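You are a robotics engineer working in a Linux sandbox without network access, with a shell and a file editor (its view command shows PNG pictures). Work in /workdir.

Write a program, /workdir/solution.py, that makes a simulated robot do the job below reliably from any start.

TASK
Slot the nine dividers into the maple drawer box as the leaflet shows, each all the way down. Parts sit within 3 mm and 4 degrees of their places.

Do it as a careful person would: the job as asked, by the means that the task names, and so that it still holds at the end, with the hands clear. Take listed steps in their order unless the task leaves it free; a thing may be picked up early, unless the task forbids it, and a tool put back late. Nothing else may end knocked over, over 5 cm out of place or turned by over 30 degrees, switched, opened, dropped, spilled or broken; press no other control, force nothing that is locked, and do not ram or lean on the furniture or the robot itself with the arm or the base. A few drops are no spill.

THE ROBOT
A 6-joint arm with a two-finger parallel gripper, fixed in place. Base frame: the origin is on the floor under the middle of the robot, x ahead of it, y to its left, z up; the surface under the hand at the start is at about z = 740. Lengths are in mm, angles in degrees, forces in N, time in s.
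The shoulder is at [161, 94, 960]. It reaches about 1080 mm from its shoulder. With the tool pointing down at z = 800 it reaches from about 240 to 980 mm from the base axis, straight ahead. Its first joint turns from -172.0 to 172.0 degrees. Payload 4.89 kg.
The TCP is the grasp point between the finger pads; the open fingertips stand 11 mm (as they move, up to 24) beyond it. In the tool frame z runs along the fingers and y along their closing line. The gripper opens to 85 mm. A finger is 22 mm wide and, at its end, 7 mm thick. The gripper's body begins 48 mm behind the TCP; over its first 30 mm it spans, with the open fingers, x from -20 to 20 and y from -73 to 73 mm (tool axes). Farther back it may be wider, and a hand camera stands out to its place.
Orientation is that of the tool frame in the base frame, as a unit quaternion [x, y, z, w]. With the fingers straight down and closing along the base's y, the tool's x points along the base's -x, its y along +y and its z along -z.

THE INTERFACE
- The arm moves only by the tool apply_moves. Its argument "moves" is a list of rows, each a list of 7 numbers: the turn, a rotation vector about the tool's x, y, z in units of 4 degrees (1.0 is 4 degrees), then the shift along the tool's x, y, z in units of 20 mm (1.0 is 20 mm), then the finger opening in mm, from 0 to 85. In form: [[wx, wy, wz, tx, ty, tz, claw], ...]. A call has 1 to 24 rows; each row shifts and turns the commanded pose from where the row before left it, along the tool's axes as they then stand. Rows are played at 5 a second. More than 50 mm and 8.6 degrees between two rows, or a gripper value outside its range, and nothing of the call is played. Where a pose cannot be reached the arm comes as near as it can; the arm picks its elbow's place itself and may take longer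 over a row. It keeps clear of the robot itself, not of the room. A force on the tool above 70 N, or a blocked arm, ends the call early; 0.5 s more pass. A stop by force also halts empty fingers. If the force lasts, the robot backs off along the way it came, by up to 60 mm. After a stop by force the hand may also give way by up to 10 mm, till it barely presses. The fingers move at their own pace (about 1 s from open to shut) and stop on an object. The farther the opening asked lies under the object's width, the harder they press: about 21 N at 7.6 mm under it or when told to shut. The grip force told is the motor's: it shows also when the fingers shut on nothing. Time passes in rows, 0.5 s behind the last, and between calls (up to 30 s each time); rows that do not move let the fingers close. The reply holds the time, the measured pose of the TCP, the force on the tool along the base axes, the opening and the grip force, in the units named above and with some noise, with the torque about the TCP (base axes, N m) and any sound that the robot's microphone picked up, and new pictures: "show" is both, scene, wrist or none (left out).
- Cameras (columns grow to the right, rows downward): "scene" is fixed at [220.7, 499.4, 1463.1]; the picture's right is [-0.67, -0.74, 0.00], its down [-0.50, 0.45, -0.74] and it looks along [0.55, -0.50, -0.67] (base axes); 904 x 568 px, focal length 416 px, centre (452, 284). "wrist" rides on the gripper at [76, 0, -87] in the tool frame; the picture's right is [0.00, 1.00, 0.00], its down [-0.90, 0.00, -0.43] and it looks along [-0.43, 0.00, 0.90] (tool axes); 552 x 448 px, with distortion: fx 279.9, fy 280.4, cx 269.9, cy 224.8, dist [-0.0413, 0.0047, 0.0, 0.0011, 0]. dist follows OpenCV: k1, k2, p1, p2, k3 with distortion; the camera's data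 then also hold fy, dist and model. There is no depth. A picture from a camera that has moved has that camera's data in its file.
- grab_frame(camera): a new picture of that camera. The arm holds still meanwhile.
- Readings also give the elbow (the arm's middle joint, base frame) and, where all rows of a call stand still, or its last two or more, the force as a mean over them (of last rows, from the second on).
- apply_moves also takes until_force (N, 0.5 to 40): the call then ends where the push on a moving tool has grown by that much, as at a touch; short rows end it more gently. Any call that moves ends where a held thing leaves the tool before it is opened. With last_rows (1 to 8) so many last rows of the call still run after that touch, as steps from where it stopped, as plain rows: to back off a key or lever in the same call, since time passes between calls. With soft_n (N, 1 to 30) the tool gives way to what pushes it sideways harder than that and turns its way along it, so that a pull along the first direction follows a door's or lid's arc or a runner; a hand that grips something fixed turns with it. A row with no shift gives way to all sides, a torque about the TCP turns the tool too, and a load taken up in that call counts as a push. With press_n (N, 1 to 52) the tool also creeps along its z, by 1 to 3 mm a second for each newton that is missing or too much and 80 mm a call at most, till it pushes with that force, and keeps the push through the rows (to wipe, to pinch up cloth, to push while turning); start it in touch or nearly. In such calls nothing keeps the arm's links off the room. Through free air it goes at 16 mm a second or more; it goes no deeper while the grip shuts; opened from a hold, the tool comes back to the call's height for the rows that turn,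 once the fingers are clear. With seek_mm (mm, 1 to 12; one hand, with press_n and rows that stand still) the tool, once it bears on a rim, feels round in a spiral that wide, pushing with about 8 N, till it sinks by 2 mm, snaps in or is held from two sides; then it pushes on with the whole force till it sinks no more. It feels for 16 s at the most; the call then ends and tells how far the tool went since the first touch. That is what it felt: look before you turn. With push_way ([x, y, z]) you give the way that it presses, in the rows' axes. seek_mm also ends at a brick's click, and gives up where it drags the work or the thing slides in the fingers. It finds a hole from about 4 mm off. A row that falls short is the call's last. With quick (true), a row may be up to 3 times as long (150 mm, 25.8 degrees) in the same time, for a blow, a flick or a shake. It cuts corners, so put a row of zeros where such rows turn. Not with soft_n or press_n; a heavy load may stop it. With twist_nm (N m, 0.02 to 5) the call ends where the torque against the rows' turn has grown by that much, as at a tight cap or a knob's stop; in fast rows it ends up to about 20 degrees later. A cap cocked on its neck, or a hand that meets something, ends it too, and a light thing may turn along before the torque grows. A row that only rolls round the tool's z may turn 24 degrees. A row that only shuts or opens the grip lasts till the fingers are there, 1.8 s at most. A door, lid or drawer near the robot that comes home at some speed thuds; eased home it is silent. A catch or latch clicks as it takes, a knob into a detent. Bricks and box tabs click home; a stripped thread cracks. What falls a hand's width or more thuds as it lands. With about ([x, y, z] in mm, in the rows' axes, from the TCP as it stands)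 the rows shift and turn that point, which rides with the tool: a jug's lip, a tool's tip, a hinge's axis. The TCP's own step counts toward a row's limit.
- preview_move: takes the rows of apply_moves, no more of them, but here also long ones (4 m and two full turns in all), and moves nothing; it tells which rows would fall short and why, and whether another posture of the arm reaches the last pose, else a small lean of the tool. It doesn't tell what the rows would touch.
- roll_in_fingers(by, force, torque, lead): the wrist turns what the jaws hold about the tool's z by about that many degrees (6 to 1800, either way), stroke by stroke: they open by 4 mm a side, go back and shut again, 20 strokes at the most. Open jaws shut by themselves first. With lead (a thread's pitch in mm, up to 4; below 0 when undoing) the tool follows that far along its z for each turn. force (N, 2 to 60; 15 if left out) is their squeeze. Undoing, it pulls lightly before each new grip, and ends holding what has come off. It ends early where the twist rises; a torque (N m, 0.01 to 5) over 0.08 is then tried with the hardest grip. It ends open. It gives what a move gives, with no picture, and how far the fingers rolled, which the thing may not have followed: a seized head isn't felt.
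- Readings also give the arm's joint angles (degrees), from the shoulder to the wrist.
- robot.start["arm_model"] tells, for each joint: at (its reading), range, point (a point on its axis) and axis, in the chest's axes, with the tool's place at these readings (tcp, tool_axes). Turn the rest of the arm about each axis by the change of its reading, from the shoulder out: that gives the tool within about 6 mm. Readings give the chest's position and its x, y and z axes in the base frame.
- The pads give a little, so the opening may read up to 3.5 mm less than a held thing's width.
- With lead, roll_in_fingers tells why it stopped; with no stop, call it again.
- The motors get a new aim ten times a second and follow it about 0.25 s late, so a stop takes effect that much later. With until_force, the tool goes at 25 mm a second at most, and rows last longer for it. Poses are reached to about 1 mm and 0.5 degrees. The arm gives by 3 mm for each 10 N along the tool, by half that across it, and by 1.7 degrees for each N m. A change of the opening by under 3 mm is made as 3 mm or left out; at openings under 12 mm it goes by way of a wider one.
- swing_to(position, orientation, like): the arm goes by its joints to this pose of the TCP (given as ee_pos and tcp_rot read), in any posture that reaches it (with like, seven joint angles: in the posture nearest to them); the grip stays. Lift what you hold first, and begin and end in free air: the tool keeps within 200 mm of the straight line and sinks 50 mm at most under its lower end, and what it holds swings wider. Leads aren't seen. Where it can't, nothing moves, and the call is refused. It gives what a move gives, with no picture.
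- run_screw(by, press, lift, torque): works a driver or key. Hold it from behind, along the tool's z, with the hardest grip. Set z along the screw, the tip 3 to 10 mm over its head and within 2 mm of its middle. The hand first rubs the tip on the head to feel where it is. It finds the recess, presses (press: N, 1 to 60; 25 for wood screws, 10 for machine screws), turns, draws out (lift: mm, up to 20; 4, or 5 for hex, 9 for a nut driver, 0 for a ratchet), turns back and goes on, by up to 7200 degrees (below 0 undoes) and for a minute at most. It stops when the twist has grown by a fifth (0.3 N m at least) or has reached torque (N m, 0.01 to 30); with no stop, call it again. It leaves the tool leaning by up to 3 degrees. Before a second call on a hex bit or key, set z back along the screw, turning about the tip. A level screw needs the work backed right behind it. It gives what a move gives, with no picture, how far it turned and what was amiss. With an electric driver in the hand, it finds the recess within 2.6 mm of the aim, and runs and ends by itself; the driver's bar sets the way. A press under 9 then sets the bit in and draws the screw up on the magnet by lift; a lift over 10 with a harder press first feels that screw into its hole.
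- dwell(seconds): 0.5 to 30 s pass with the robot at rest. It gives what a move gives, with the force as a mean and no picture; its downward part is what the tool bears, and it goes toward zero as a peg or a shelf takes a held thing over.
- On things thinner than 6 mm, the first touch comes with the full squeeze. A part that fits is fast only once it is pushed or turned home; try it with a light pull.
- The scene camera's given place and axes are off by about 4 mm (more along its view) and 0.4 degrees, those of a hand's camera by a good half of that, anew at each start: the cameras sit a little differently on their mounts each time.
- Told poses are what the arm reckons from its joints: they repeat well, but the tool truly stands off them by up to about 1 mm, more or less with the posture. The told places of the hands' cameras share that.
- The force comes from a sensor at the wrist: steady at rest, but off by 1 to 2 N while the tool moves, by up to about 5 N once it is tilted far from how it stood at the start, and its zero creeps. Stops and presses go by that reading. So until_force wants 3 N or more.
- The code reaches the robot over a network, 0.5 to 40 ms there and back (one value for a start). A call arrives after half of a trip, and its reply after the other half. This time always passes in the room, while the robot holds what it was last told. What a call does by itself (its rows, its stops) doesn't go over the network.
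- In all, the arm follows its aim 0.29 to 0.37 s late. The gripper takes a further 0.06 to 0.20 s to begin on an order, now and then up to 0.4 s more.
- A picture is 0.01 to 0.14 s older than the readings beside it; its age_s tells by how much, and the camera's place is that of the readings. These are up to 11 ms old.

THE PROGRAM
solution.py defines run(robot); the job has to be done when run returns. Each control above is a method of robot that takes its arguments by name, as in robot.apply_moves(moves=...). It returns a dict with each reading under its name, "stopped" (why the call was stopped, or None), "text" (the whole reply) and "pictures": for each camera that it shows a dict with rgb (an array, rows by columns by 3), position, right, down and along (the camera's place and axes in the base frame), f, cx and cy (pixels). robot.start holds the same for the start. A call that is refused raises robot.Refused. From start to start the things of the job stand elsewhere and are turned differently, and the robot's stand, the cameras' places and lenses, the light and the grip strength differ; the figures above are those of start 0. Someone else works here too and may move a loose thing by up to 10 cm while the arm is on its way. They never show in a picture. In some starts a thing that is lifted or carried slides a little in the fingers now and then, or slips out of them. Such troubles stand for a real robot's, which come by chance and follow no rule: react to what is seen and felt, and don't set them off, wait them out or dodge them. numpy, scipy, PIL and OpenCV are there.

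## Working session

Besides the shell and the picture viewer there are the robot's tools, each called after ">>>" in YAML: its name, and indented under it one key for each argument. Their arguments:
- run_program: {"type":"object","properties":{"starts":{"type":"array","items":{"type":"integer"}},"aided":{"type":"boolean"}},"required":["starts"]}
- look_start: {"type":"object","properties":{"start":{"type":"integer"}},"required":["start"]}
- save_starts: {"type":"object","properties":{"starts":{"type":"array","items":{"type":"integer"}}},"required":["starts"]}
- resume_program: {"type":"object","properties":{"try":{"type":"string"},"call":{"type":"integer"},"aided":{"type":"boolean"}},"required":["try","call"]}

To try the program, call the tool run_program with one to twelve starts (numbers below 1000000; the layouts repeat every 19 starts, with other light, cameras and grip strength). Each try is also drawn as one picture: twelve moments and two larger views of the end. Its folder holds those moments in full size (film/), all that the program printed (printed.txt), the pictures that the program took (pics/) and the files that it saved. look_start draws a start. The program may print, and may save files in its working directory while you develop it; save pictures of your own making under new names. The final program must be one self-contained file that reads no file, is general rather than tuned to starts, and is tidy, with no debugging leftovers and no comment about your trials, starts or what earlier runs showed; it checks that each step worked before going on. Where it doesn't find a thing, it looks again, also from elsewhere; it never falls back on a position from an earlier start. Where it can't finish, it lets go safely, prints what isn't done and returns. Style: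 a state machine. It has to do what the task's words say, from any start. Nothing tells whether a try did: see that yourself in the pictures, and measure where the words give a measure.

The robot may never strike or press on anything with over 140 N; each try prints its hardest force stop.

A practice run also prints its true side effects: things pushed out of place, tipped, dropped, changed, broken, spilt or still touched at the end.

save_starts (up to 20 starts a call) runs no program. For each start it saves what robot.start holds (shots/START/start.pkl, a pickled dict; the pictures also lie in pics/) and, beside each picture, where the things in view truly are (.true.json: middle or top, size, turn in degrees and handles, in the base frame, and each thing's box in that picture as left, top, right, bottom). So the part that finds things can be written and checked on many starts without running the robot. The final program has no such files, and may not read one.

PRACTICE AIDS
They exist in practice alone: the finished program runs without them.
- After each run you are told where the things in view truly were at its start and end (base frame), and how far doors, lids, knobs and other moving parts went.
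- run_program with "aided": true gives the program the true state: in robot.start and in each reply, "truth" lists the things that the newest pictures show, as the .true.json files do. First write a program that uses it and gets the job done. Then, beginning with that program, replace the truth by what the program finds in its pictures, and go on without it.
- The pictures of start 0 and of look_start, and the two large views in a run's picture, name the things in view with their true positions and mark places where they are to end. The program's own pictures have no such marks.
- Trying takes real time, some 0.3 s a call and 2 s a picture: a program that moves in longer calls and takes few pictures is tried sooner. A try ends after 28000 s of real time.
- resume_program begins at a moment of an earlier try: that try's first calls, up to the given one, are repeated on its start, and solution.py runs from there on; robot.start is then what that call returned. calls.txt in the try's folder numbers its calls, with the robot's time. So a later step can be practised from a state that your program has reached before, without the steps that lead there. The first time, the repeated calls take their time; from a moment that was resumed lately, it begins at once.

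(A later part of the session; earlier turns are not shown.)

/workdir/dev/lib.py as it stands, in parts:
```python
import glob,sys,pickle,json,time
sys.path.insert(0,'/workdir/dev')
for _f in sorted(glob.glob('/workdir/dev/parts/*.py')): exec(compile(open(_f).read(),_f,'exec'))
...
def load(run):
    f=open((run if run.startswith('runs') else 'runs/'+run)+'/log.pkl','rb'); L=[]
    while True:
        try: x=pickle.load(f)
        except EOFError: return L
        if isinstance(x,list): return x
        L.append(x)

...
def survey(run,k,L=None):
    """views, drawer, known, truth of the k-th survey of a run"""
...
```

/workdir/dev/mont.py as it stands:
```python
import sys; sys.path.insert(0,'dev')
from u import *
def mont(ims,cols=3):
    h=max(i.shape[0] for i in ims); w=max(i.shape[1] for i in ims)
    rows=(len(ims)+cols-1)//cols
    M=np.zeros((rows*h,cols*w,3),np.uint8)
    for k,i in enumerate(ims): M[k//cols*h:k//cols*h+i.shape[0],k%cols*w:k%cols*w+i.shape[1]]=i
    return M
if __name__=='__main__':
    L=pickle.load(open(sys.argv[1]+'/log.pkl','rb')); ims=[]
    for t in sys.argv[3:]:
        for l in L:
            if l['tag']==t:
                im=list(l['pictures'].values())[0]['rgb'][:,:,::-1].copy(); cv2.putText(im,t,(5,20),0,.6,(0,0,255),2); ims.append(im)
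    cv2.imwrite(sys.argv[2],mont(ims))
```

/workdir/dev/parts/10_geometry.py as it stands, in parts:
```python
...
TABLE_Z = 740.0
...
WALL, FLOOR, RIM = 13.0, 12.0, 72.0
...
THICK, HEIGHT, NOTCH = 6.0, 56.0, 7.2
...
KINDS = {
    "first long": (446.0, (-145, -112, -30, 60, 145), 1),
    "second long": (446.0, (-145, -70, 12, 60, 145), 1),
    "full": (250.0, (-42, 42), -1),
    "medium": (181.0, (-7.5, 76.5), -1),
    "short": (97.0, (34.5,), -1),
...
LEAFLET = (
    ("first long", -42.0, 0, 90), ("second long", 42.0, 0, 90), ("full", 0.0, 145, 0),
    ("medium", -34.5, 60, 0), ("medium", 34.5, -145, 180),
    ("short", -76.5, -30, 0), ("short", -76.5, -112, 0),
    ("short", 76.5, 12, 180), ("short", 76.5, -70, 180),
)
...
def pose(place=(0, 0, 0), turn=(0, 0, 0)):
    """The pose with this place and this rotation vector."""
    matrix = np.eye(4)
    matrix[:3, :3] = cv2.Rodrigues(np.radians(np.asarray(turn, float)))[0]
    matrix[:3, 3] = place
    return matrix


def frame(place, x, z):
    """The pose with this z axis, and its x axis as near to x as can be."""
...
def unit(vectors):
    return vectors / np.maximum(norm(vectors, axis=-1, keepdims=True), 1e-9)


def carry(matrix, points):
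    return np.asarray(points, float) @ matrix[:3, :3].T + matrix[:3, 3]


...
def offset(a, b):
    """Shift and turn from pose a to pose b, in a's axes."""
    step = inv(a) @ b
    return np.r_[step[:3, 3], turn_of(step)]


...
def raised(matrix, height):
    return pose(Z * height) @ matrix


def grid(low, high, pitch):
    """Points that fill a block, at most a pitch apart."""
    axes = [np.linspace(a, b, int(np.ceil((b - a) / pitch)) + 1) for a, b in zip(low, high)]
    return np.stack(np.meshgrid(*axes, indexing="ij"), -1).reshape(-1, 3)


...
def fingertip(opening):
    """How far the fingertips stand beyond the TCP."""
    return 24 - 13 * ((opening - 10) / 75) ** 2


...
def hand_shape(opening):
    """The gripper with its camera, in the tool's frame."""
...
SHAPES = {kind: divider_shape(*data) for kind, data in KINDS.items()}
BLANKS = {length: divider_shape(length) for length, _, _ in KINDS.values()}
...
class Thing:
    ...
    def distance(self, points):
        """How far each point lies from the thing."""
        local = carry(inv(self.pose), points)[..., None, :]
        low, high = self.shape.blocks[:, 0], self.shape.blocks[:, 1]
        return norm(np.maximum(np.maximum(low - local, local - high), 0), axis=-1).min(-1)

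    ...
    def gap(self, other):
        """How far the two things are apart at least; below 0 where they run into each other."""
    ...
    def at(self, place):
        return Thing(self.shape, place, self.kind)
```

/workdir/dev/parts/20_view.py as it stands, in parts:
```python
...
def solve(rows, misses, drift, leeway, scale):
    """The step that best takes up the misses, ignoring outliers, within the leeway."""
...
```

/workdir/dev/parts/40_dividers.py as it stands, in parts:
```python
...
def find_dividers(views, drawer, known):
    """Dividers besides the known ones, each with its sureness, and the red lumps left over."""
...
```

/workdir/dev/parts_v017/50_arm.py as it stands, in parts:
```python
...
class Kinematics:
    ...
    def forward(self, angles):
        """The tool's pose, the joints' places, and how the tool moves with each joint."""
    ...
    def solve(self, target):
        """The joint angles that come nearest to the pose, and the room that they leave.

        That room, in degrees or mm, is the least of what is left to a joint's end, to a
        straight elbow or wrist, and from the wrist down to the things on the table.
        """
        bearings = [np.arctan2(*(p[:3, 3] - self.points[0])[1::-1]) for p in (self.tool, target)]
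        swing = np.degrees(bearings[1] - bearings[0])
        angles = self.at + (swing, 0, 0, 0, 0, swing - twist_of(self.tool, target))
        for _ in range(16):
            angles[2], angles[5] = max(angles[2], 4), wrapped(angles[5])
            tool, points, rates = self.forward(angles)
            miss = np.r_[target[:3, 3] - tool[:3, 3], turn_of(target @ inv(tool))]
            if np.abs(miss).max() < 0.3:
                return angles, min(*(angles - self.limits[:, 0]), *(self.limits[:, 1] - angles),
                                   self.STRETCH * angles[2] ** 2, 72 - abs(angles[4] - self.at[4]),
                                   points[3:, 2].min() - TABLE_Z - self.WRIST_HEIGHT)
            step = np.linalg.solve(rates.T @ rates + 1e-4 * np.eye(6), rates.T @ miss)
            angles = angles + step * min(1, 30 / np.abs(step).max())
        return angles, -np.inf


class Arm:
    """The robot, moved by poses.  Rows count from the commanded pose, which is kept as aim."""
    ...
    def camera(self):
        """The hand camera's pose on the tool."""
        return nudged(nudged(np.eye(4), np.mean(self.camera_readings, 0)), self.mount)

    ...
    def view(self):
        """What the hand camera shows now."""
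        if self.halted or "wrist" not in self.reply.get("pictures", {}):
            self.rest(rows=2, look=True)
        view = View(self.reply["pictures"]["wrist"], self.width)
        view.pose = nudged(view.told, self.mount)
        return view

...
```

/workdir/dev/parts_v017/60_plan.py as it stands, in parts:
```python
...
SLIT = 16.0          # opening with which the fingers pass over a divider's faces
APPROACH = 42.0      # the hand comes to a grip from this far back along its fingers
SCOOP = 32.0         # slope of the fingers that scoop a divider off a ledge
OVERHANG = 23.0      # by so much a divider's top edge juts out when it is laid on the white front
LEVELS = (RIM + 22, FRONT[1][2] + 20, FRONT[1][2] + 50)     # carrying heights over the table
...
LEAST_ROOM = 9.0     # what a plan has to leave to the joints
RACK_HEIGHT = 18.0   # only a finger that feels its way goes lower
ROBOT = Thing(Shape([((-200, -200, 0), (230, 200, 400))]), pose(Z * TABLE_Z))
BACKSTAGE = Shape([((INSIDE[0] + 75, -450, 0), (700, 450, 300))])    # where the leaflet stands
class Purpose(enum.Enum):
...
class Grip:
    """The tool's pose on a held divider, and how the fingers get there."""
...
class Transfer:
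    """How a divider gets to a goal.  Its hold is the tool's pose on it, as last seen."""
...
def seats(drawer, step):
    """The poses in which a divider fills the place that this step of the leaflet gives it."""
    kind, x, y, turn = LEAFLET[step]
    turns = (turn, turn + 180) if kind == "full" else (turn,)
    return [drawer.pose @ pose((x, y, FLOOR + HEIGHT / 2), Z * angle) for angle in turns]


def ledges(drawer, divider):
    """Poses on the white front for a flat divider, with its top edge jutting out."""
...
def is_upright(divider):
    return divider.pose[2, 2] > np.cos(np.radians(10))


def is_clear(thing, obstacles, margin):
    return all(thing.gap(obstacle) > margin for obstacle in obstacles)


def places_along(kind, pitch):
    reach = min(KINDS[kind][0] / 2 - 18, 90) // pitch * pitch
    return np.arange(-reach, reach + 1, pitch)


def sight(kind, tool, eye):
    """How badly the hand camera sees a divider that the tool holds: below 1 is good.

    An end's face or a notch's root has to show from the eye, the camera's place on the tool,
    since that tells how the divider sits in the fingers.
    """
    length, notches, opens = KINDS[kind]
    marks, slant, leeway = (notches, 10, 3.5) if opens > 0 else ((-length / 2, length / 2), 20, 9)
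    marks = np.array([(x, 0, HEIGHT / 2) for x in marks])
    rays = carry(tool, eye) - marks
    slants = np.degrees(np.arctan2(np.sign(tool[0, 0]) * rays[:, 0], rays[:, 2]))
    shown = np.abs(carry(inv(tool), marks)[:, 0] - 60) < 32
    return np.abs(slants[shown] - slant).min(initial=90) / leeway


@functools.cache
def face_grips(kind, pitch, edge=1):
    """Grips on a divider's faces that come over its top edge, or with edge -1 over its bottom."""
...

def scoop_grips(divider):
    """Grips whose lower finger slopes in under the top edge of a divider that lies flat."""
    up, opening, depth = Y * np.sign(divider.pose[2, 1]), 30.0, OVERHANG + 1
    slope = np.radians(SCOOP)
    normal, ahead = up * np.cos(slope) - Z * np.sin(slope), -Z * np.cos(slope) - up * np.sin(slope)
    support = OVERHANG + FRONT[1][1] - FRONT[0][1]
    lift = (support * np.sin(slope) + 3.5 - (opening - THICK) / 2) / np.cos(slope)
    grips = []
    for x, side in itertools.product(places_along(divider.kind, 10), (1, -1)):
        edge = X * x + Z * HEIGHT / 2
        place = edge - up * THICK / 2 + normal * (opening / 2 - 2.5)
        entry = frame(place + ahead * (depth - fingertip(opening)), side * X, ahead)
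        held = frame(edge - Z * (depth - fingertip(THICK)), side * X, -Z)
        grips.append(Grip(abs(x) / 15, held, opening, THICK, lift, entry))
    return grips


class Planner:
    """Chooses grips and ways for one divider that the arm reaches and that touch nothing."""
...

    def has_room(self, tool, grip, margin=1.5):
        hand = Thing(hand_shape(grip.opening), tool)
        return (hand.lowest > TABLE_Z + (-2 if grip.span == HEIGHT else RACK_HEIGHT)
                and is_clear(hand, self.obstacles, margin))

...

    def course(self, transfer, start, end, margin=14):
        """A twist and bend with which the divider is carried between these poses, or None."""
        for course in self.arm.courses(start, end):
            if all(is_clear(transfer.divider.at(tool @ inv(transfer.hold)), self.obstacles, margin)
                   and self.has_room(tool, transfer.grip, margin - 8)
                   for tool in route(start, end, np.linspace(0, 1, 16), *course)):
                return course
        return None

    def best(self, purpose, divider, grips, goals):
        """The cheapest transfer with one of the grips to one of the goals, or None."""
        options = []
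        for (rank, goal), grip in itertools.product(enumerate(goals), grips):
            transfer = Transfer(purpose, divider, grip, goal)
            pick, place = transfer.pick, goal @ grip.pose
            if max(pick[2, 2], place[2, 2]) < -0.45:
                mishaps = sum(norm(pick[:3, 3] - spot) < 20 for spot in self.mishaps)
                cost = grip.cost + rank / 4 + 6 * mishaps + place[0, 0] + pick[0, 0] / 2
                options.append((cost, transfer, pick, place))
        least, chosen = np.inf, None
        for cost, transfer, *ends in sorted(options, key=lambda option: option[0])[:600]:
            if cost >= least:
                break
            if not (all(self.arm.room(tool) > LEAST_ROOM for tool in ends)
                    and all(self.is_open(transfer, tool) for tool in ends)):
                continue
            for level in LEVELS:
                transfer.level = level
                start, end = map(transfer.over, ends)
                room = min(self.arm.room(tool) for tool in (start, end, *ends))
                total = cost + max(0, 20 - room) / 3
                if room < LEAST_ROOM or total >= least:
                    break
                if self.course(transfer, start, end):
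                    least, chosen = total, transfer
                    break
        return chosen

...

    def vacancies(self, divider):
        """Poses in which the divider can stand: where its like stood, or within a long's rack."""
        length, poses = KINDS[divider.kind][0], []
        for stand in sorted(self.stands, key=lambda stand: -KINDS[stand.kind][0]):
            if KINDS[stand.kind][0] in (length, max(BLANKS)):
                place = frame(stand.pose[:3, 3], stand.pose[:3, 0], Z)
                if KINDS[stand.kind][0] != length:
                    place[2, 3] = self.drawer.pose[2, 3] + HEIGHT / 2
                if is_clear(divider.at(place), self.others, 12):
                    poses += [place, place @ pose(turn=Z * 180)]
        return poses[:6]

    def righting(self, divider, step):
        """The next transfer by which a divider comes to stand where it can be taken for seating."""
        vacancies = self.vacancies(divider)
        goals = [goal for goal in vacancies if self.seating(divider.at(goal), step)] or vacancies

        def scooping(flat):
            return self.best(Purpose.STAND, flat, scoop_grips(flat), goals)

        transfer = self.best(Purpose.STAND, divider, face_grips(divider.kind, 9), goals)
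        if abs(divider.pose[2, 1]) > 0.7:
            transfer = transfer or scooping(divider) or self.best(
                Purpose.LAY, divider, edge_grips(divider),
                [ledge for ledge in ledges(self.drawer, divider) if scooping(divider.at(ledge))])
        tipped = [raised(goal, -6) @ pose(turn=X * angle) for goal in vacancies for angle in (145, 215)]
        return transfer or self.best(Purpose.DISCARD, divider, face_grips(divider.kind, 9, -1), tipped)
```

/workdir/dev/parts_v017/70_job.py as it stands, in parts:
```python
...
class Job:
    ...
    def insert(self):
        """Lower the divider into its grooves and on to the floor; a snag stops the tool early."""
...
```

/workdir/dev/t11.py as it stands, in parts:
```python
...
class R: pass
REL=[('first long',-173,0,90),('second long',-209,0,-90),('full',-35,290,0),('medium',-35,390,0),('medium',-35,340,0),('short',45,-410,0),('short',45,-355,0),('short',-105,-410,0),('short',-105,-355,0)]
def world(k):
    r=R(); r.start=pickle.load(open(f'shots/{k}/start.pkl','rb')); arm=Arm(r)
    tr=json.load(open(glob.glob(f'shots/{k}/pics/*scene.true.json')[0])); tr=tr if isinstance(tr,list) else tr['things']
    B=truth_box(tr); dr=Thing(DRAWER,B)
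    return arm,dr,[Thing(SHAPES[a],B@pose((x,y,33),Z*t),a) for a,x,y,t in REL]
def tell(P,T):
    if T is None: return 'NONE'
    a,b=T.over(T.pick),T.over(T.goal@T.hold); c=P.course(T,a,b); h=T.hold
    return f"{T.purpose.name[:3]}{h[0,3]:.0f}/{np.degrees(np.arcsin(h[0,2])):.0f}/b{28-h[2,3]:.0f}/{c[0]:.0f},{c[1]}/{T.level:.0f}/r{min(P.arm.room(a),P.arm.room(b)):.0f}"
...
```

```bash
cd /workdir && python3 - <<'EOF'
p='dev/parts/60_plan.py'; s=open(p).read()
s=s.replace('''APPROACH = 42.0      # the hand comes to a grip from this far back along its fingers
''','''APPROACH = 42.0      # the hand comes to a grip from this far back along its fingers
PULL = 28.0          # a fallen divider is drawn out by so much before it is lifted
''')
s=s.replace("RACK_HEIGHT = 18.0   # only a finger that feels its way goes lower","RACK_HEIGHT = 22.0   # only a finger that feels its way goes lower")
a=s.index('def places_along'); b=s.index('def sight(')
s=s[:a]+'''def places_along(kind, pitch, margin=18):
    reach = min(KINDS[kind][0] / 2 - margin, 90) // pitch * pitch
    return np.arange(-reach, reach + 1, pitch)


'''+s[b:]
a=s.index('@functools.cache\ndef face_grips'); b=s.index('def scoop_grips')
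s=s[:a]+'''def face_grips(kind, spots, leans, bites):
    """Grips on a divider's faces at these spots of its outline, each with its way inward."""
    grips = [Grip(abs(spot[0]) / 30 + abs(lean) / 3 + (10 - bite) / 2,
                  pose(spot + inward * bite, Y * lean)
                  @ frame((0, 0, 0), side * np.cross(inward, Y), inward))
             for (spot, inward), side, lean, bite in itertools.product(spots, (1, -1), leans, bites)]
    divider = Thing(BLANKS[KINDS[kind][0]], np.eye(4))
    return [grip for grip in grips if Thing(hand_shape(SLIT), grip.pose).gap(divider) > 3]


@functools.cache
def top_grips(kind):
    """Firm grips that come over a divider's top edge."""
    _, notches, opens = KINDS[kind]
    spots = [(X * x + Z * HEIGHT / 2, -Z) for x in places_along(kind, 3)
             if opens < 0 or all(abs(x - notch) > 16 for notch in notches)]
    return face_grips(kind, spots, (0, -7, 7, -14, 14, -21, 21, -30, 30, -45, 45), (10, 5, 0))


@functools.cache
def outline_grips(kind):
    """Grips from all round a divider, also shallow ones; a long one would swing by its end."""
    end = KINDS[kind][0] / 2
    spots = [(X * x + out * HEIGHT / 2, -out) for x in places_along(kind, 10, 6) for out in (Z, -Z)]
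    if 2 * end < max(BLANKS):
        spots += [(out * end + Z * z, -out) for z in (-20, 0, 20) for out in (X, -X)]
    return face_grips(kind, spots, (0, -15, 15, -30, 30, -45, 45), (10, 0, -9))


@functools.cache
def edge_grips(kind):
    """Grips across a divider's width, with the very tips of the fingers."""
    tip = pose(-Z * fingertip(HEIGHT))
    return [Grip(abs(x) / 15 + abs(lean) / 2 + (HEIGHT + 10 - opening) / 2 + 2 * spare,
                 pose(X * x - up * (THICK / 2 - spare - abs(lean) / 8), Z * lean)
                 @ frame((0, 0, 0), side * X, -up) @ tip, opening, HEIGHT)
            for x, up, side, lean, opening, spare in itertools.product(
                places_along(kind, 10, 6), (Y, -Y), (1, -1), (0, -8, 8, -16, 16, -30, 30),
                (HEIGHT + 10, HEIGHT + 6), (0.5, 2))]


'''+s[b:]
a=s.index('    def has_room('); b=s.index('    def course(')
s=s[:a]+'''    def has_room(self, tool, grip, margin=1.5, floor=-2):
        hand = Thing(hand_shape(grip.opening), tool)
        return hand.lowest > TABLE_Z + floor and is_clear(hand, self.obstacles, margin)

    def ways_out(self, divider):
        """Ways along which the divider may come free, the clearest first."""
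        def merit(way):
            drawn = [divider.at(pose(way * far) @ divider.pose) for far in (6, 15, PULL)]
            gaps = [thing.gap(other) for thing in drawn for other in (self.drawer, *self.others)]
            return min(*gaps, 0) + way[2]

        axes = [axis * np.sign(axis[2]) for axis in divider.pose[:3, :3].T]
        return sorted([Z, *(axis for axis in axes if 0.3 < axis[2] < 0.99)], key=merit)[::-1]

    def is_open(self, transfer, tool, way=Z):
        """Whether the hand can come to this pose, and the divider be taken that way from there."""
        grip, back = transfer.grip, tool @ pose(-Z * APPROACH)
        drawn = [pose(shift) @ tool
                 for shift in (way * 8, way * PULL, way * PULL + Z * 22, way * PULL + Z * 47)]
        return (all(self.has_room(hand, grip) for hand in (tool, (tool + back) / 2, *drawn[1:]))
                and self.has_room(back, grip, floor=RACK_HEIGHT)
                and min(self.arm.room(tool), self.arm.room(back) + 6) > LEAST_ROOM
                and all(is_clear(transfer.divider.at(hand @ inv(transfer.hold)), self.others, -2.5)
                        for hand in drawn[1 if grip.lift else 0:]))

'''+s[b:]
a=s.index('    def best('); b=s.index('    def vacancies(')
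s=s[:a]+'''    def options(self, purpose, divider, grips, goals):
        """Transfers in which the tool points down enough, with their costs, the cheapest first."""
        options = []
        for grip in grips:
            pick = Transfer(purpose, divider, grip, divider.pose).pick
            if pick[2, 2] < -0.45:
                low = TABLE_Z + RACK_HEIGHT - Thing(hand_shape(grip.opening), pick).lowest
                mishaps = sum(norm(pick[:3, 3] - spot) < 20 for spot in self.mishaps)
                cost = grip.cost + max(0, low) / 4 + 6 * mishaps + pick[0, 0] / 2
                for rank, goal in enumerate(goals(grip)):
                    place = goal @ grip.pose
                    if place[2, 2] < -0.45:
                        options.append((cost + rank / 4 + place[0, 0],
                                        Transfer(purpose, divider, grip, goal)))
        return sorted(options, key=lambda option: option[0])

    def best(self, purpose, divider, grips, goals):
        """The cheapest transfer with one of the grips to one of the goals for that grip, or None."""
        least, chosen, pickable = np.inf, None, {}
        way = self.ways_out(divider)[0]
        for cost, transfer in self.options(purpose, divider, grips, goals):
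            if cost >= least:
                break
            ends = transfer.pick, transfer.goal @ transfer.hold
            if transfer.grip not in pickable:
                pickable[transfer.grip] = self.is_open(transfer, ends[0], way)
            if not (pickable[transfer.grip] and self.is_open(transfer, ends[1])):
                continue
            for level in LEVELS:
                transfer.level = level
                start, end = map(transfer.over, ends)
                room = min(self.arm.room(tool) for tool in (start, end, *ends))
                total = cost + max(0, 20 - room) / 3
                if room < LEAST_ROOM or total >= least:
                    break
                if self.course(transfer, start, end):
                    least, chosen = total, transfer
                    break
        return chosen

    def seating(self, divider, step):
        """The transfer of an upright divider into its grooves, with the grip in plain view."""
        eye, grips, goals = self.arm.camera[:3, 3], [], seats(self.drawer, step)
        for grip in top_grips(divider.kind):
            blur = sight(divider.kind, grip.pose, eye)
            if blur < 1.6:
                grips.append(Grip(grip.cost + 3 * blur * max(blur, 1), grip.pose))
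        return self.best(Purpose.SEAT, divider, grips, lambda _: goals)

'''+s[b:]
a=s.index('    def righting(')
s=s[:a]+'''    def dumps(self, divider, grip):
        """Poses in which the grip holds the divider as flat as it can, on a free place.

        That is across the drawer's rim for a long divider, else in the long ones' empty rack.
        """
        downs = unit(carry(grip.pose, CONE) - grip.pose[:3, 3])
        heights = np.abs(downs) @ divider.shape.high
        resting = raised(inv(frame((0, 0, 0), X, -downs[heights.argmin()])), heights.min())
        spots = [self.drawer.pose @ pose((-45, y, RIM)) for y in (0, -90, 90)]
        if KINDS[divider.kind][0] < max(BLANKS):
            spots = [frame((*stand.pose[:2, 3], TABLE_Z), stand.pose[:3, 0], Z)
                     for stand in self.stands if KINDS[stand.kind][0] == max(BLANKS)]
            spots = sorted(spots, key=lambda spot: self.drawer.distance(spot[:3, 3]))[-1:]
            spots = [pose(8 * unit((spot - self.drawer.pose)[:3, 3])) @ spot @ pose(X * along)
                     for spot in spots for along in (0, -40, 40)]
        return [spot @ pose(turn=Z * turn) @ resting for spot in spots for turn in (0, 180)]

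    def righting(self, divider, step):
        """The next transfer by which a divider comes to stand where it can be taken for seating."""
        vacancies, kind = self.vacancies(divider), divider.kind
        stands = [goal for goal in vacancies if self.seating(divider.at(goal), step)] or vacancies

        def scooping(flat):
            return self.best(Purpose.STAND, flat, scoop_grips(flat), lambda _: stands)

        transfer = self.best(Purpose.STAND, divider, outline_grips(kind), lambda _: stands)
        if abs(divider.pose[2, 1]) > 0.45:
            transfer = transfer or scooping(divider)
        if abs(divider.pose[2, 1]) > 0.45 and not transfer:
            lays = [ledge for ledge in ledges(self.drawer, divider) if scooping(divider.at(ledge))]
            transfer = self.best(Purpose.LAY, divider, edge_grips(kind), lambda _: lays)
        return transfer or self.best(Purpose.DISCARD, divider, outline_grips(kind),
                                     functools.partial(self.dumps, divider))

'''
s=s.replace('''ROBOT = Thing(''','''# where down may lie for a leaning tool
CONE = np.array([ray for ray in grid((-0.9, -0.9, 1), (0.9, 0.9, 1), 0.1) if norm(ray) < 1.3])
ROBOT = Thing(''')
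open(p,'w').write(s)
EOF
cat > dev/t31.py <<'EOF'
"""t31 run:k ... : plan the righting of the fallen dividers of a survey"""
from lib import *
from t11 import REL,R,tell
for a in sys.argv[1:]:
    run,k=a.split(':'); L=load(run); views,dr,known,truth=survey(run,int(k),L); r=R(); r.start=L[0][2]; arm=Arm(r)
    found,lumps=find_dividers(views,dr,known); L=views=None
    stands=[Thing(SHAPES[a],dr.pose@pose((x,y,33),Z*t),a) for a,x,y,t in REL]
    for d in found:
        if not is_upright(d):
            t0=time.time(); P=Planner(arm,dr,known+[o for o in found if o is not d],stands,[])
            T=P.righting(d,[k for k,s in enumerate(LEAFLET) if s[0]==d.kind][-1])
            print(a,d.kind,offset(dr.pose,d.pose).round(),'up',d.pose[2,:3],tell(P,T),T and ('hold',offset(np.eye(4),T.hold).round(),'tool z',T.pick[:3,2],'goal',offset(dr.pose,T.goal).round()),'way',P.ways_out(d)[0],round(time.time()-t0),'s',flush=True)
EOF
export OMP_NUM_THREADS=1 OPENBLAS_NUM_THREADS=1; python3 dev/t11.py > v/a.txt 2>&1 &
export OMP_NUM_THREADS=1 OPENBLAS_NUM_THREADS=1; python3 dev/t31.py 017_start310:3 017_start307:2 016_start208:1 016_start208:5 016_start209:1 016_start209:6 016_start209:8 016_start211:7 016_start211:11 014_start13:2 2>&1 | sed 's/array//g; s/  */ /g'; wait; cat v/a.txt | cut -c1-330
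```

```text
017_start310:3 short [ -11. -215. 81. -137. -17. 45.] up [-0.47 -0.6 -0.65] LAY-40/0/b28/-38,60/94/r20 ('hold', ([-40., -17., 0., 0., 127., 127.]), 'tool z', ([ 0.02, -0.8 , -0.6 ]), 'goal', ([ -50., -238., 101., -90., -0., -0.])) way [0. 0. 1.] 4 s
017_start307:2 short [ 85. -389. 18. -88. 12. 18.] up [-0.32 -0.95 0.03] NONE None way [0. 0. 1.] 4 s
016_start208:1 first long [-28. -0. 77. 73. 72. 67.] up [ 0. 1. -0.08] LAY0/0/b28/-90,0/94/r48 ('hold', ([ 0., 17., 0., 0., 127., -127.]), 'tool z', ([-0.08, 0. , -1. ]), 'goal', ([ -50., -246., 101., 90., -0., 0.])) way [0. 0. 1.] 11 s
016_start208:5 medium [-32. 177. 87. 32. 7. -0.] up [-0.11 0.54 0.84] STA0/0/b10/-90,0/94/r39 ('hold', ([ 0., 0., 18., 0., 180., 0.]), 'tool z', ([-0.11, 0.54, -0.84]), 'goal', ([-209., -0., 28., -0., -0., -90.])) way [0. 0. 1.] 8 s
016_start209:1 first long [-53. -1. 77. 72. 72. 67.] up [-0. 1. -0.07] LAY0/0/b28/-90,0/94/r68 ('hold', ([ 0., 17., 0., 0., 127., -127.]), 'tool z', ([-0.07, -0. , -1. ]), 'goal', ([ -50., -246., 101., 90., -0., 0.])) way [0. 0. 1.] 14 s
016_start209:6 medium [ 35. 17. 73. -28. 90. -99.] up [-0.2 -0.96 0.18] LAY0/0/b28/-47,0/94/r68 ('hold', ([ 0., -17., 0., -90., -0., -0.]), 'tool z', ([ 0.27, 0.02, -0.96]), 'goal', ([ -50., -246., 101., -0., -127., 127.])) way [0. 0. 1.] 4 s
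016_start209:8 short [ 4. -180. 45. -40. 84. -40.] up [-0.63 -0.78 -0. ] LAY-50/30/b28/-90,0/118/r52 ('hold', ([-50., -18., 0., -88., 24., -24.]), 'tool z', ([-0. , 0.16, -0.99]), 'goal', ([ -50., -246., 101., 0., 127., -127.])) way [0. 0. 1.] 4 s
016_start211:7 medium [-37. 181. 76. 75. -45. -53.] up [-0.04 0.99 0.11] LAY0/0/b28/63,0/94/r58 ('hold', ([ 0., 17., 0., 0., 127., -127.]), 'tool z', ([-0.11, -0.02, -0.99]), 'goal', ([ -50., -246., 101., 90., 0., 0.])) way [0. 0. 1.] 5 s
016_start211:11 short [ 1. -44. 15. 62. -77. -78.] up [0.01 1. 0.01] NONE None way [0. 0. 1.] 3 s
014_start13:2 medium [ 1. 308. 22. -91. 17. 2.] up [-0.2 -0.98 -0.04] LAY-60/0/b28/10,0/94/r49 ('hold', ([-60., -17., 0., 0., 127., 127.]), 'tool z', ([-0.21, -0. , -0.98]), 'goal', ([ -50., -238., 101., -90., -0., -0.])) way [0. 0. 1.] 4 s
0 [735. 110.] SEA-3/0/b10/0,0/118/r49 SEA-9/0/b10/180,0/118/r44 SEA-78/0/b10/0,0/94/r70 SEA-42/0/b10/0,0/94/r64 SEA42/0/b10/-180,0/94/r19 SEA0/0/b10/0,0/118/r62 SEA0/0/b10/0,0/118/r63 SEA0/0/b10/180,0/118/r35 SEA0/0/b10/180,0/118/r31 3.4
1 [835.  10.] SEA-3/0/b10/0,0/118/r63 SEA-9/0/b10/180,0/118/r51 SEA-78/0/b10/0,0/94/r72 SEA-42/0/b10/0,0/94/r57 SEA42/0/b10/-180,0/94/r10 SEA3/7/b10/0,0/118/r19 SEA-3/0/b10/0,0/118/r19 SEA0/0/b10/180,0/118/r36 SEA0/0/b10/180,0/118/r32 2.9
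2 [785. 160.] SEA-3/0/b10/0,0/118/r58 SEA-9/0/b10/180,0/118/r53 SEA-78/0/b10/0,0/94/r68 SEA-42/0/b10/0,0/94/r42 SEA42/0/b10/-180,0/94/r21 SEA0/0/b10/0,0/118/r54 SEA0/0/b10/0,0/118/r58 SEA0/0/b10/180,0/118/r29 SEA0/0/b10/180,0/118/r24 1.4
3 [685. 160.] SEA-3/0/b10/0,0/118/r43 SEA-9/0/b10/180,0/118/r39 SEA-78/0/b10/0,0/94/r66 SEA-42/0/b10/0,0/94/r60 SEA42/0/b10/-180,0/94/r24 SEA0/0/b10/0,0/118/r57 SEA0/0/b10/0,0/118/r54 SEA0/0/b10/180,0/118/r34 SEA0/0/b10/180,0/118/r30 1.3
4 [835.  60.] SEA-3/0/b10/0,0/118/r64 SEA-9/0/b10/180,0/118/r51 SEA-78/0/b10/0,0/94/r71 SEA-42/0/b10/0,0/94/r49 SEA42/0/b10/-180,0/94/r13 SEA-6/0/b10/0,0/118/r20 SEA0/0/b10/0,0/118/r31 SEA0/0/b10/180,0/118/r33 SEA0/0/b10/180,0/118/r29 1.9
5 [785. 110.] SEA-3/0/b10/0,0/118/r56 SEA-6/0/b10/180,0/118/r51 SEA-78/0/b10/0,0/94/r72 SEA-42/0/b10/0,0/94/r53 SEA42/0/b10/-180,0/94/r18 SEA0/0/b10/0,0/118/r48 SEA0/0/b10/0,0/118/r54 SEA0/0/b10/180,0/118/r32 SEA0/0/b10/180,0/118/r28 1.4
6 [785. 110.] SEA-3/0/b10/0,0/118/r56 SEA-9/0/b10/180,0/118/r51 SEA-78/0/b10/0,0/94/r72 SEA-42/0/b10/0,0/94/r53 SEA42/0/b10/-180,0/94/r18 SEA0/0/b10/0,0/118/r48 SEA0/0/b10/0,0/118/r54 SEA0/0/b10/180,0/118/r32 SEA0/0/b10/180,0/118/r28 1.4
7 [785. 110.] SEA-3/0/b10/0,0/118/r56 SEA-9/0/b10/180,0/118/r51 SEA-78/0/b10/0,0/94/r72 SEA-42/0/b10/0,0/94/r53 SEA42/0/b10/-180,0/94/r18 SEA0/0/b10/0,0/118/r48 SEA0/0/b10/0,0/118/r54 SEA0/0/b10/180,0/118/r32 SEA0/0/b10/180,0/118/r28 1.3
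8 [885. 110.] SEA-3/0/b10/0,0/118/r59 SEA-9/0/b10/180,0/118/r30 SEA-78/0/b10/0,0/94/r53 SEA-30/7/b10/0,0/94/r27 SEA51/14/b10/-180,0/94/r11 SEA0/7/b10/0,0/118/r16 SEA12/7/b10/0,0/118/r21 SEA-9/-7/b10/180,0/118/r19 SEA-12/-7/b10/180,0/118/r23 8.6
9 [785. 160.] SEA-3/0/b10/0,0/118/r58 SEA-6/0/b10/180,0/118/r53 SEA-78/0/b10/0,0/94/r68 SEA-42/0/b10/0,0/94/r42 SEA42/0/b10/-180,0/94/r21 SEA0/0/b10/0,0/118/r54 SEA0/0/b10/0,0/118/r58 SEA0/0/b10/180,0/118/r29 SEA0/0/b10/180,0/118/r24 1.4
10 [685. 110.] SEA-3/0/b10/0,0/118/r41 SEA-9/0/b10/180,0/118/r37 SEA-78/0/b10/0,0/94/r62 SEA-42/0/b10/0,0/94/r57 SEA42/0/b10/-180,0/94/r21 SEA0/0/b10/0,0/118/r55 SEA0/0/b10/0,0/118/r54 SEA0/0/b10/180,0/118/r38 SEA0/0/b10/180,0/118/r34 1.3
11 [685. 110.] SEA-3/0/b10/0,0/118/r41 SEA-9/0/b10/180,0/118/r37 SEA-78/0/b10/0,0/94/r62 SEA-42/0/b10/0,0/94/r57 SEA42/0/b10/-180,0/94/r21 SEA0/0/b10/0,0/118/r55 SEA0/0/b10/0,0/118/r54 SEA0/0/b10/180,0/118/r38 SEA0/0/b10/180,0/118/r34 1.3
12 [735. 160.] SEA-3/0/b10/0,0/118/r51 SEA-9/0/b10/180,0/118/r46 SEA-78/0/b10/0,0/94/r72 SEA-42/0/b10/0,0/94/r55 SEA42/0/b10/-180,0/94/r22 SEA0/0/b10/0,0/118/r65 SEA0/0/b10/0,0/118/r63 SEA0/0/b10/180,0/118/r31 SEA0/0/b10/180,0/118/r27 1.3
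13 [685. 110.] SEA0/0/b10/0,0/118/r41 SEA-9/0/b10/180,0/118/r37 SEA-78/0/b10/0,0/94/r62 SEA-42/0/b10/0,0/94/r57 SEA42/0/b10/-180,0/94/r21 SEA0/0/b10/0,0/118/r55 SEA0/0/b10/0,0/118/r54 SEA0/0/b10/180,0/118/r38 SEA0/0/b10/180,0/118/r34 1.2
14 [735.  60.] SEA-3/0/b10/0,0/118/r47 SEA-9/0/b10/180,0/118/r42 SEA-78/0/b10/0,0/94/r67 SEA-42/0/b10/0,0/94/r63 SEA42/0/b10/-180,0/94/r16 SEA0/0/b10/0,0/118/r56 SEA0/0/b10/0,0/118/r62 SEA0/0/b10/180,0/118/r38 SEA0/0/b10/180,0/118/r34 1.4
15 [785.  60.] SEA-3/0/b10/0,0/118/r55 SEA-9/0/b10/180,0/118/r50 SEA-78/0/b10/0,0/94/r72 SEA-42/0/b10/0,0/94/r61 SEA42/0/b10/-180,0/94/r14 SEA0/0/b10/0,0/118/r42 SEA0/0/b10/0,0/118/r49 SEA0/0/b10/180,0/118/r35 SEA0/0/b10/180,0/118/r32 1.4
16 [685. 110.] SEA-3/0/b10/0,0/118/r41 SEA-9/0/b10/180,0/118/r37 SEA-78/0/b10/0,0/94/r62 SEA-42/0/b10/0,0/94/r57 SEA42/0/b10/-180,0/94/r21 SEA0/0/b10/0,0/118/r55 SEA0/0/b10/0,0/118/r54 SEA0/0/b10/180,0/118/r38 SEA0/0/b10/180,0/118/r34 1.3
17 [885.  60.] SEA-3/0/b10/0,0/118/r60 SEA-6/0/b10/180,0/118/r32 SEA-78/0/b10/0,0/94/r60 SEA-42/0/b10/0,0/94/r33 SEA-33/0/b10/-180,0/94/r9 SEA12/14/b10/0,0/118/r15 SEA0/7/b10/0,0/118/r18 SEA-12/-7/b10/180,0/118/r22 SEA-12/-7/b10/180,0/118/r24 8.1
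18 [885. 160.] SEA-3/0/b10/0,0/118/r57 SEA-9/0/b10/180,0/118/r26 SEA-78/0/b10/0,0/94/r45 SEA-30/14/b10/0,0/94/r23 STA-50/0/b10/-90,0/94/r18> SEA42/0/b10/-90,0/94/r53 SEA12/7/b10/0,0/118/r20 SEA-6/0/b10/0,0/118/r20 SEA0/-7/b10/180,0/118/r20 SEA-12/-7/b10/180,0/118/r20 16.2
```

```bash
cd /workdir && grep -n "plan LAY\|plan STAND" runs/017_start307/trace.txt | cut -c1-250; cat > /tmp/t.py <<'EOF'
import sys; sys.path.insert(0,'/workdir/dev')
from lib import *
from t11 import REL,R,tell
run,k='017_start307',2
L=load(run); views,dr,known,truth=survey(run,int(k),L); r=R(); r.start=L[0][2]; arm=Arm(r)
found,lumps=find_dividers(views,dr,known); print(dr.pose[:3,3])
stands=[Thing(SHAPES[a],dr.pose@pose((x,y,33),Z*t),a) for a,x,y,t in REL]
for d in found:
    print(d.kind,offset(dr.pose,d.pose))
    if not is_upright(d):
        P=Planner(arm,dr,known+[o for o in found if o is not d],stands,[])
        print('lowest',d.lowest-740,'vac',len(P.vacancies(d)))
        ops=P.options(Purpose.LAY,d,edge_grips(d.kind),lambda _:ledges(dr,d)[:1]); print(len(ops))
        for c,T in ops[:12]:
            h=Thing(hand_shape(T.grip.opening),T.pick); print(round(c,1),T.hold[:3,3],round(h.lowest-740,1),[round(h.gap(o)) for o in P.obstacles],round(arm.room(T.pick)),P.is_open(T,T.pick))
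EOF
python3 /tmp/t.py
```

```text
262:plan LAY short from [  84.06 -389.13   15.33  -89.65    6.61   13.79] hold [-32.66 -17.42   0.     8.61 123.13 123.13] to [ -50. -238.  101.  -90.   -0.   -0.] 118.0 0.0
275:plan STAND short from [ -50. -238.  101.  -90.   -0.   -0.] hold [  0.     0.    27.96   0.   180.     0.  ] to [  45.15 -410.18   32.7    -0.     -0.     -0.13] 94.0 15.6
[684.59 160.14 739.63]
short [  44.5  -355.43   33.13    0.06    0.17    0.06]
short [-104.9  -410.3    33.63   -0.63   -0.02   -0.12]
short [  82.86 -389.29   18.2   -90.      7.71   15.54]
lowest 2.4829422488428463 vac 6
504
2.3 [  0.   -16.61   0.  ] 14.8 [25, 108, 96, 259, 175, 166, -5, 106, 103, -24, 271] 1 False
2.3 [-10.   -16.61   0.  ] 17.4 [25, 103, 96, 260, 176, 167, -6, 97, 95, -14, 261] 4 False
2.3 [-20.   -16.61   0.  ] 19.9 [25, 103, 96, 261, 176, 167, -7, 95, 95, -5, 251] 6 False
2.5 [-30.   -16.61   0.  ] 22.5 [25, 103, 96, 262, 177, 168, -7, 95, 91, 5, 242] 9 False
3.1 [-40.   -16.61   0.  ] 25.0 [26, 103, 96, 263, 178, 169, -8, 90, 87, 15, 232] 11 False
3.3 [  0.   -16.61   0.  ] 14.8 [25, 108, 96, 259, 175, 166, -5, 88, 88, 5, 271] 1 False
3.3 [-10.   -16.61   0.  ] 17.4 [25, 103, 96, 260, 176, 167, -6, 88, 88, 15, 261] 4 False
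3.4 [-20.   -16.61   0.  ] 19.9 [25, 103, 96, 261, 176, 167, -7, 88, 88, 24, 251] 6 False
3.5 [-30.   -16.61   0.  ] 22.5 [25, 103, 96, 262, 177, 168, -7, 88, 88, 34, 242] 9 False
3.6 [ 10.   -16.61   0.  ] 12.3 [25, 117, 96, 259, 175, 165, -4, 116, 113, -34, 280] -1 False
4.2 [-40.   -16.61   0.  ] 25.0 [26, 103, 96, 263, 178, 169, -8, 88, 87, 44, 232] 11 False
4.5 [  0.   -16.61   0.  ] 13.9 [25, 108, 96, 259, 175, 166, -7, 106, 103, -24, 271] 1 False
short [-104.92 -355.11   33.37   -0.07    0.05   -0.05]
```

```bash
cd /workdir && cat > dev/t32.py <<'EOF'
from t11 import *
CASES=[('flat at dump',3,(-225,0,3),(90,0,90)),('flat at dump s',6,(-219,0,3),(90,0,90)),('flat across',6,(-215,0,3),(90,0,0)),('flat by rack',4,(20,300,3),(90,0,10)),
 ('upside down',3,(-35,390,33),(180,0,0)),('upside down s',6,(0,-50,40),(180,0,90)),('on end',6,(0,-50,60.5),(0,90,0)),('long upside',0,(-42,0,40),(180,0,90)),('long upside rack',1,(-209,0,33),(180,0,90)),('on floor',0,(0,0,15),(90,0,70))]
for k in map(int,sys.argv[1:]):
    arm,dr,loose=world(k); stands=list(loose)
    for name,step,p,e in CASES:
        R_=np.eye(4); R_[:3,:3]=Rotation.from_euler('xyz',e,degrees=True).as_matrix(); R_[:3,3]=p
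        d=loose[step].at(dr.pose@R_); others=[loose[j].at(seats(dr,j)[0]) for j in range(step)]+loose[step+1:]
        t0=time.time(); P=Planner(arm,dr,others,stands,[]); T=P.righting(d,step)
        print(k,name,tell(P,T),T and ('goal',offset(dr.pose,T.goal).round(),'tool z',(T.goal@T.hold)[:3,2],'room',round(arm.room(T.pick)),round(arm.room(T.goal@T.hold))),round(time.time()-t0),'s',flush=True)
EOF
export OMP_NUM_THREADS=1 OPENBLAS_NUM_THREADS=1; (python3 dev/t32.py 17 > v/a.txt 2>&1 &) ; python3 dev/t32.py 0 3 2>&1 | sed 's/array//g; s/  */ /g'; sed 's/array//g; s/  */ /g' v/a.txt
```

```text
0 flat at dump NONE None 9 s
0 flat at dump s NONE None 7 s
0 flat across NONE None 6 s
0 flat by rack NONE None 4 s
0 upside down NONE None 12 s
0 upside down s NONE None 8 s
0 on end DIS-38/90/b48/0,0/94/r37 ('goal', ([-217., 0., 40., 30., 86., 30.]), 'tool z', ([ 0. , 0.62, -0.78]), 'room', 70, 11) 1 s
0 long upside DIS0/0/b46/-90,0/118/r35 ('goal', ([ -45., 0., 96., -141., -0., -0.]), 'tool z', ([ 0. , 0.62, -0.78]), 'room', 30, 35) 1 s
0 long upside rack DIS0/0/b46/-90,0/94/r35 ('goal', ([ -45., 0., 96., -141., -0., -0.]), 'tool z', ([ 0. , 0.62, -0.78]), 'room', 23, 35) 1 s
0 on floor NONE None 17 s
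3 flat at dump NONE None 9 s
3 flat at dump s NONE None 7 s
3 flat across NONE None 6 s
3 flat by rack NONE None 4 s
3 upside down NONE None 12 s
3 upside down s NONE None 8 s
3 on end DIS-38/90/b8/0,0/94/r34 ('goal', ([-217., 0., 40., 30., 86., 30.]), 'tool z', ([ 0. , 0.62, -0.78]), 'room', 69, 11) 1 s
3 long upside DIS0/0/b46/-90,0/118/r35 ('goal', ([ -45., 0., 96., -141., -0., -0.]), 'tool z', ([ 0. , 0.62, -0.78]), 'room', 30, 35) 1 s
3 long upside rack DIS0/0/b46/-90,0/94/r35 ('goal', ([ -45., 0., 96., -141., -0., -0.]), 'tool z', ([ 0. , 0.62, -0.78]), 'room', 23, 35) 1 s
3 on floor NONE None 16 s
17 flat at dump NONE None 13 s
17 flat at dump s NONE None 12 s
17 flat across NONE None 11 s
17 flat by rack NONE None 6 s
17 upside down NONE None 14 s
17 upside down s NONE None 13 s
17 on end DIS-38/90/b8/0,0/94/r37 ('goal', ([-217., 0., 40., 30., 86., 30.]), 'tool z', ([ 0. , 0.62, -0.78]), 'room', 47, 11) 7 s
17 long upside DIS0/0/b46/-90,0/118/r35 ('goal', ([ -45., 0., 96., -141., -0., -0.]), 'tool z', ([ 0. , 0.62, -0.78]), 'room', 30, 35) 1 s
17 long upside rack DIS0/0/b46/-90,0/94/r35 ('goal', ([ -45., 0., 96., -141., -0., -0.]), 'tool z', ([ 0. , 0.62, -0.78]), 'room', 23, 35) 1 s
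17 on floor NONE None 11 s
```

```bash
cd /workdir && cat > /tmp/t.py <<'EOF'
import sys; sys.path.insert(0,'/workdir/dev')
from t11 import *
arm,dr,loose=world(0); K=arm.kinematics
print(carry(inv(K.tool),K.points).round()); print((K.axes@K.tool[:3,:3]).round(2)); print(K.points.round(), K.limits)
for p,z in (((510,110,757),-Z),((510,110,777),(0.62,0,-.78)),((510,110,777),(-0.62,0,-.78)),((510,110,777),(0,0.62,-.78))):
    t=frame(p,Y,np.array(z,float)); a,r=K.solve(t); print(a.round(),round(r),(K.forward(a)[1][2:]-(0,0,740)).round().tolist())
EOF
python3 /tmp/t.py; ls runs/017_start310 runs/017_start310/film
```

```text
[[ 441.  278.  139.]
 [ 340.  372.  139.]
 [ 426.  272. -286.]
 [ 161.  -13. -242.]
 [  68.   73. -242.]
 [  -0.   -0. -142.]]
[[ 0.    0.   -1.  ]
 [-0.73  0.68  0.  ]
 [-0.73  0.68  0.  ]
 [ 0.73 -0.68 -0.  ]
 [ 0.68  0.73  0.  ]
 [ 0.   -0.    1.  ]]
[[  60.   -0.  960.]
 [ 161.   94.  960.]
 [  75.   -6. 1385.]
 [ 340. -292. 1340.]
 [ 433. -206. 1340.]
 [ 501. -279. 1240.]] [[-170.  170.]
 [ -95.  112.]
 [   2.  164.]
 [ -66.  273.]
 [-170.  170.]
 [-175.  175.]]
[ -3.  23. 130. 154.  90.  87.] -11 [[229.0, -2.0, 610.0], [403.0, -12.0, 259.0], [410.0, 115.0, 259.0], [510.0, 110.0, 159.0]]
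[ -5.  38. 149. 226.  87.  86.] -22 [[324.0, -15.0, 553.0], [271.0, -10.0, 164.0], [281.0, 116.0, 164.0], [421.0, 110.0, 148.0]]
[ -2.  35. 101.  97.  91.  88.] -21 [[303.0, -3.0, 569.0], [577.0, -14.0, 289.0], [582.0, 113.0, 289.0], [598.0, 110.0, 149.0]]
[-22.  23. 131. 138.  55.  62.] -22 [[218.0, -58.0, 610.0], [373.0, -122.0, 256.0], [421.0, -4.0, 256.0], [510.0, 22.0, 148.0]]
runs/017_start310:
calls.txt
film
film.png
log.pkl
pics
printed.txt
solution.py
surveys.pkl
trace.txt

runs/017_start310/film:
00_0s.png
01_19s.png
02_45s.png
03_110s.png
04_162s.png
05_209s.png
06_264s.png
07_327s.png
08_408s.png
09_564s.png
10_697s.png
11_866s.png
```

View /workdir/start0/pics/000_scene.png

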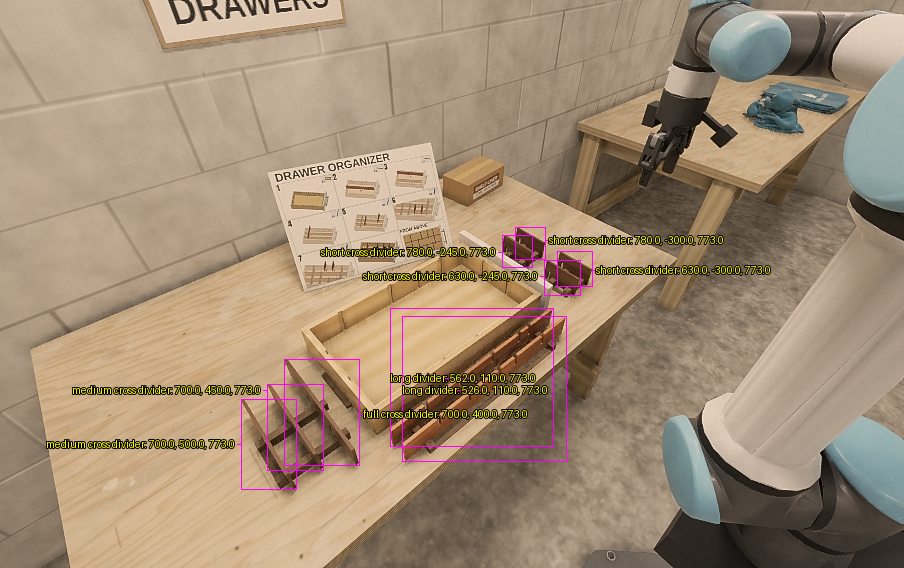

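```bash
cd /workdir && sed -i 's/points\[3:, 2\].min() - TABLE_Z/points[3:5, 2].min() - TABLE_Z/' dev/parts/50_arm.py && export OMP_NUM_THREADS=1 OPENBLAS_NUM_THREADS=1; python3 dev/t32.py 17 > v/a.txt 2>&1 & 
cd /workdir; export OMP_NUM_THREADS=1 OPENBLAS_NUM_THREADS=1; python3 dev/t32.py 3 2>&1 | sed 's/array//g; s/  */ /g'; wait; sed 's/array//g; s/  */ /g' v/a.txt
```

```text
3 flat at dump LAY0/0/b28/-90,0/94/r34 ('goal', ([ -50., -246., 101., 90., 0., 0.]), 'tool z', ([ 0., 0., -1.]), 'room', 29, 57) 3 s
3 flat at dump s LAY0/0/b28/-90,0/94/r35 ('goal', ([ -50., -246., 101., 90., 0., 0.]), 'tool z', ([ 0., 0., -1.]), 'room', 30, 57) 2 s
3 flat across LAY0/0/b28/0,0/94/r35 ('goal', ([ -50., -246., 101., 90., 0., 0.]), 'tool z', ([ 0., 0., -1.]), 'room', 30, 57) 2 s
3 flat by rack LAY60/0/b28/-10,0/94/r44 ('goal', ([ -50., -246., 101., 90., 0., 0.]), 'tool z', ([ 0., 0., -1.]), 'room', 49, 68) 2 s
3 upside down DIS0/15/b46/-90,0/94/r23 ('goal', ([-217., 40., 27., -109., 108., -34.]), 'tool z', ([ 0.54, -0.28, -0.8 ]), 'room', 61, 22) 2 s
3 upside down s DIS0/15/b46/-180,0/94/r23 ('goal', ([-217., 40., 26., -109., 108., -34.]), 'tool z', ([ 0.54, -0.28, -0.8 ]), 'room', 57, 21) 2 s
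3 on end DIS-38/90/b48/0,0/94/r29 ('goal', ([-217., 0., 40., 30., 86., 30.]), 'tool z', ([ 0. , 0.62, -0.78]), 'room', 62, 23) 1 s
3 long upside DIS0/0/b46/-90,0/118/r35 ('goal', ([ -45., 0., 96., -141., -0., -0.]), 'tool z', ([ 0. , 0.62, -0.78]), 'room', 59, 35) 1 s
3 long upside rack DIS0/0/b46/-90,0/94/r35 ('goal', ([ -45., 0., 96., -141., -0., -0.]), 'tool z', ([ 0. , 0.62, -0.78]), 'room', 32, 35) 1 s
3 on floor LAY0/0/b28/-70,60/94/r58 ('goal', ([ -50., -246., 101., 90., 0., 0.]), 'tool z', ([ 0., 0., -1.]), 'room', 65, 57) 12 s
17 flat at dump LAY0/0/b28/-90,0/94/r59 ('goal', ([ -50., -246., 101., 90., 0., 0.]), 'tool z', ([ 0., 0., -1.]), 'room', 58, 60) 7 s
17 flat at dump s LAY0/0/b28/-90,0/94/r59 ('goal', ([ -50., -246., 101., 90., 0., 0.]), 'tool z', ([ 0., 0., -1.]), 'room', 59, 60) 7 s
17 flat across LAY0/0/b28/0,0/94/r59 ('goal', ([ -50., -246., 101., 90., 0., 0.]), 'tool z', ([ 0., 0., -1.]), 'room', 59, 60) 7 s
17 flat by rack NONE None 4 s
17 upside down DIS-40/15/b46/90,0/94/r37 ('goal', ([-217., 0., 27., 109., 108., 34.]), 'tool z', ([ 0.54, 0.28, -0.8 ]), 'room', 53, 19) 6 s
17 upside down s DIS0/-15/b46/-180,0/94/r37 ('goal', ([-217., -40., 26., -107., 108., -31.]), 'tool z', ([ 0.54, 0.28, -0.8 ]), 'room', 54, 19) 7 s
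17 on end DIS-38/90/b48/0,0/94/r37 ('goal', ([-217., 0., 40., 30., 86., 30.]), 'tool z', ([ 0. , 0.62, -0.78]), 'room', 59, 37) 6 s
17 long upside DIS0/0/b46/-90,0/118/r35 ('goal', ([ -45., 0., 96., -141., -0., -0.]), 'tool z', ([ 0. , 0.62, -0.78]), 'room', 61, 35) 1 s
17 long upside rack DIS0/0/b46/-90,0/94/r35 ('goal', ([ -45., 0., 96., -141., -0., -0.]), 'tool z', ([ 0. , 0.62, -0.78]), 'room', 61, 35) 1 s
17 on floor LAY0/0/b28/-70,60/94/r51 ('goal', ([ -50., -246., 101., 90., 0., 0.]), 'tool z', ([ 0., 0., -1.]), 'room', 54, 60) 7 s
```

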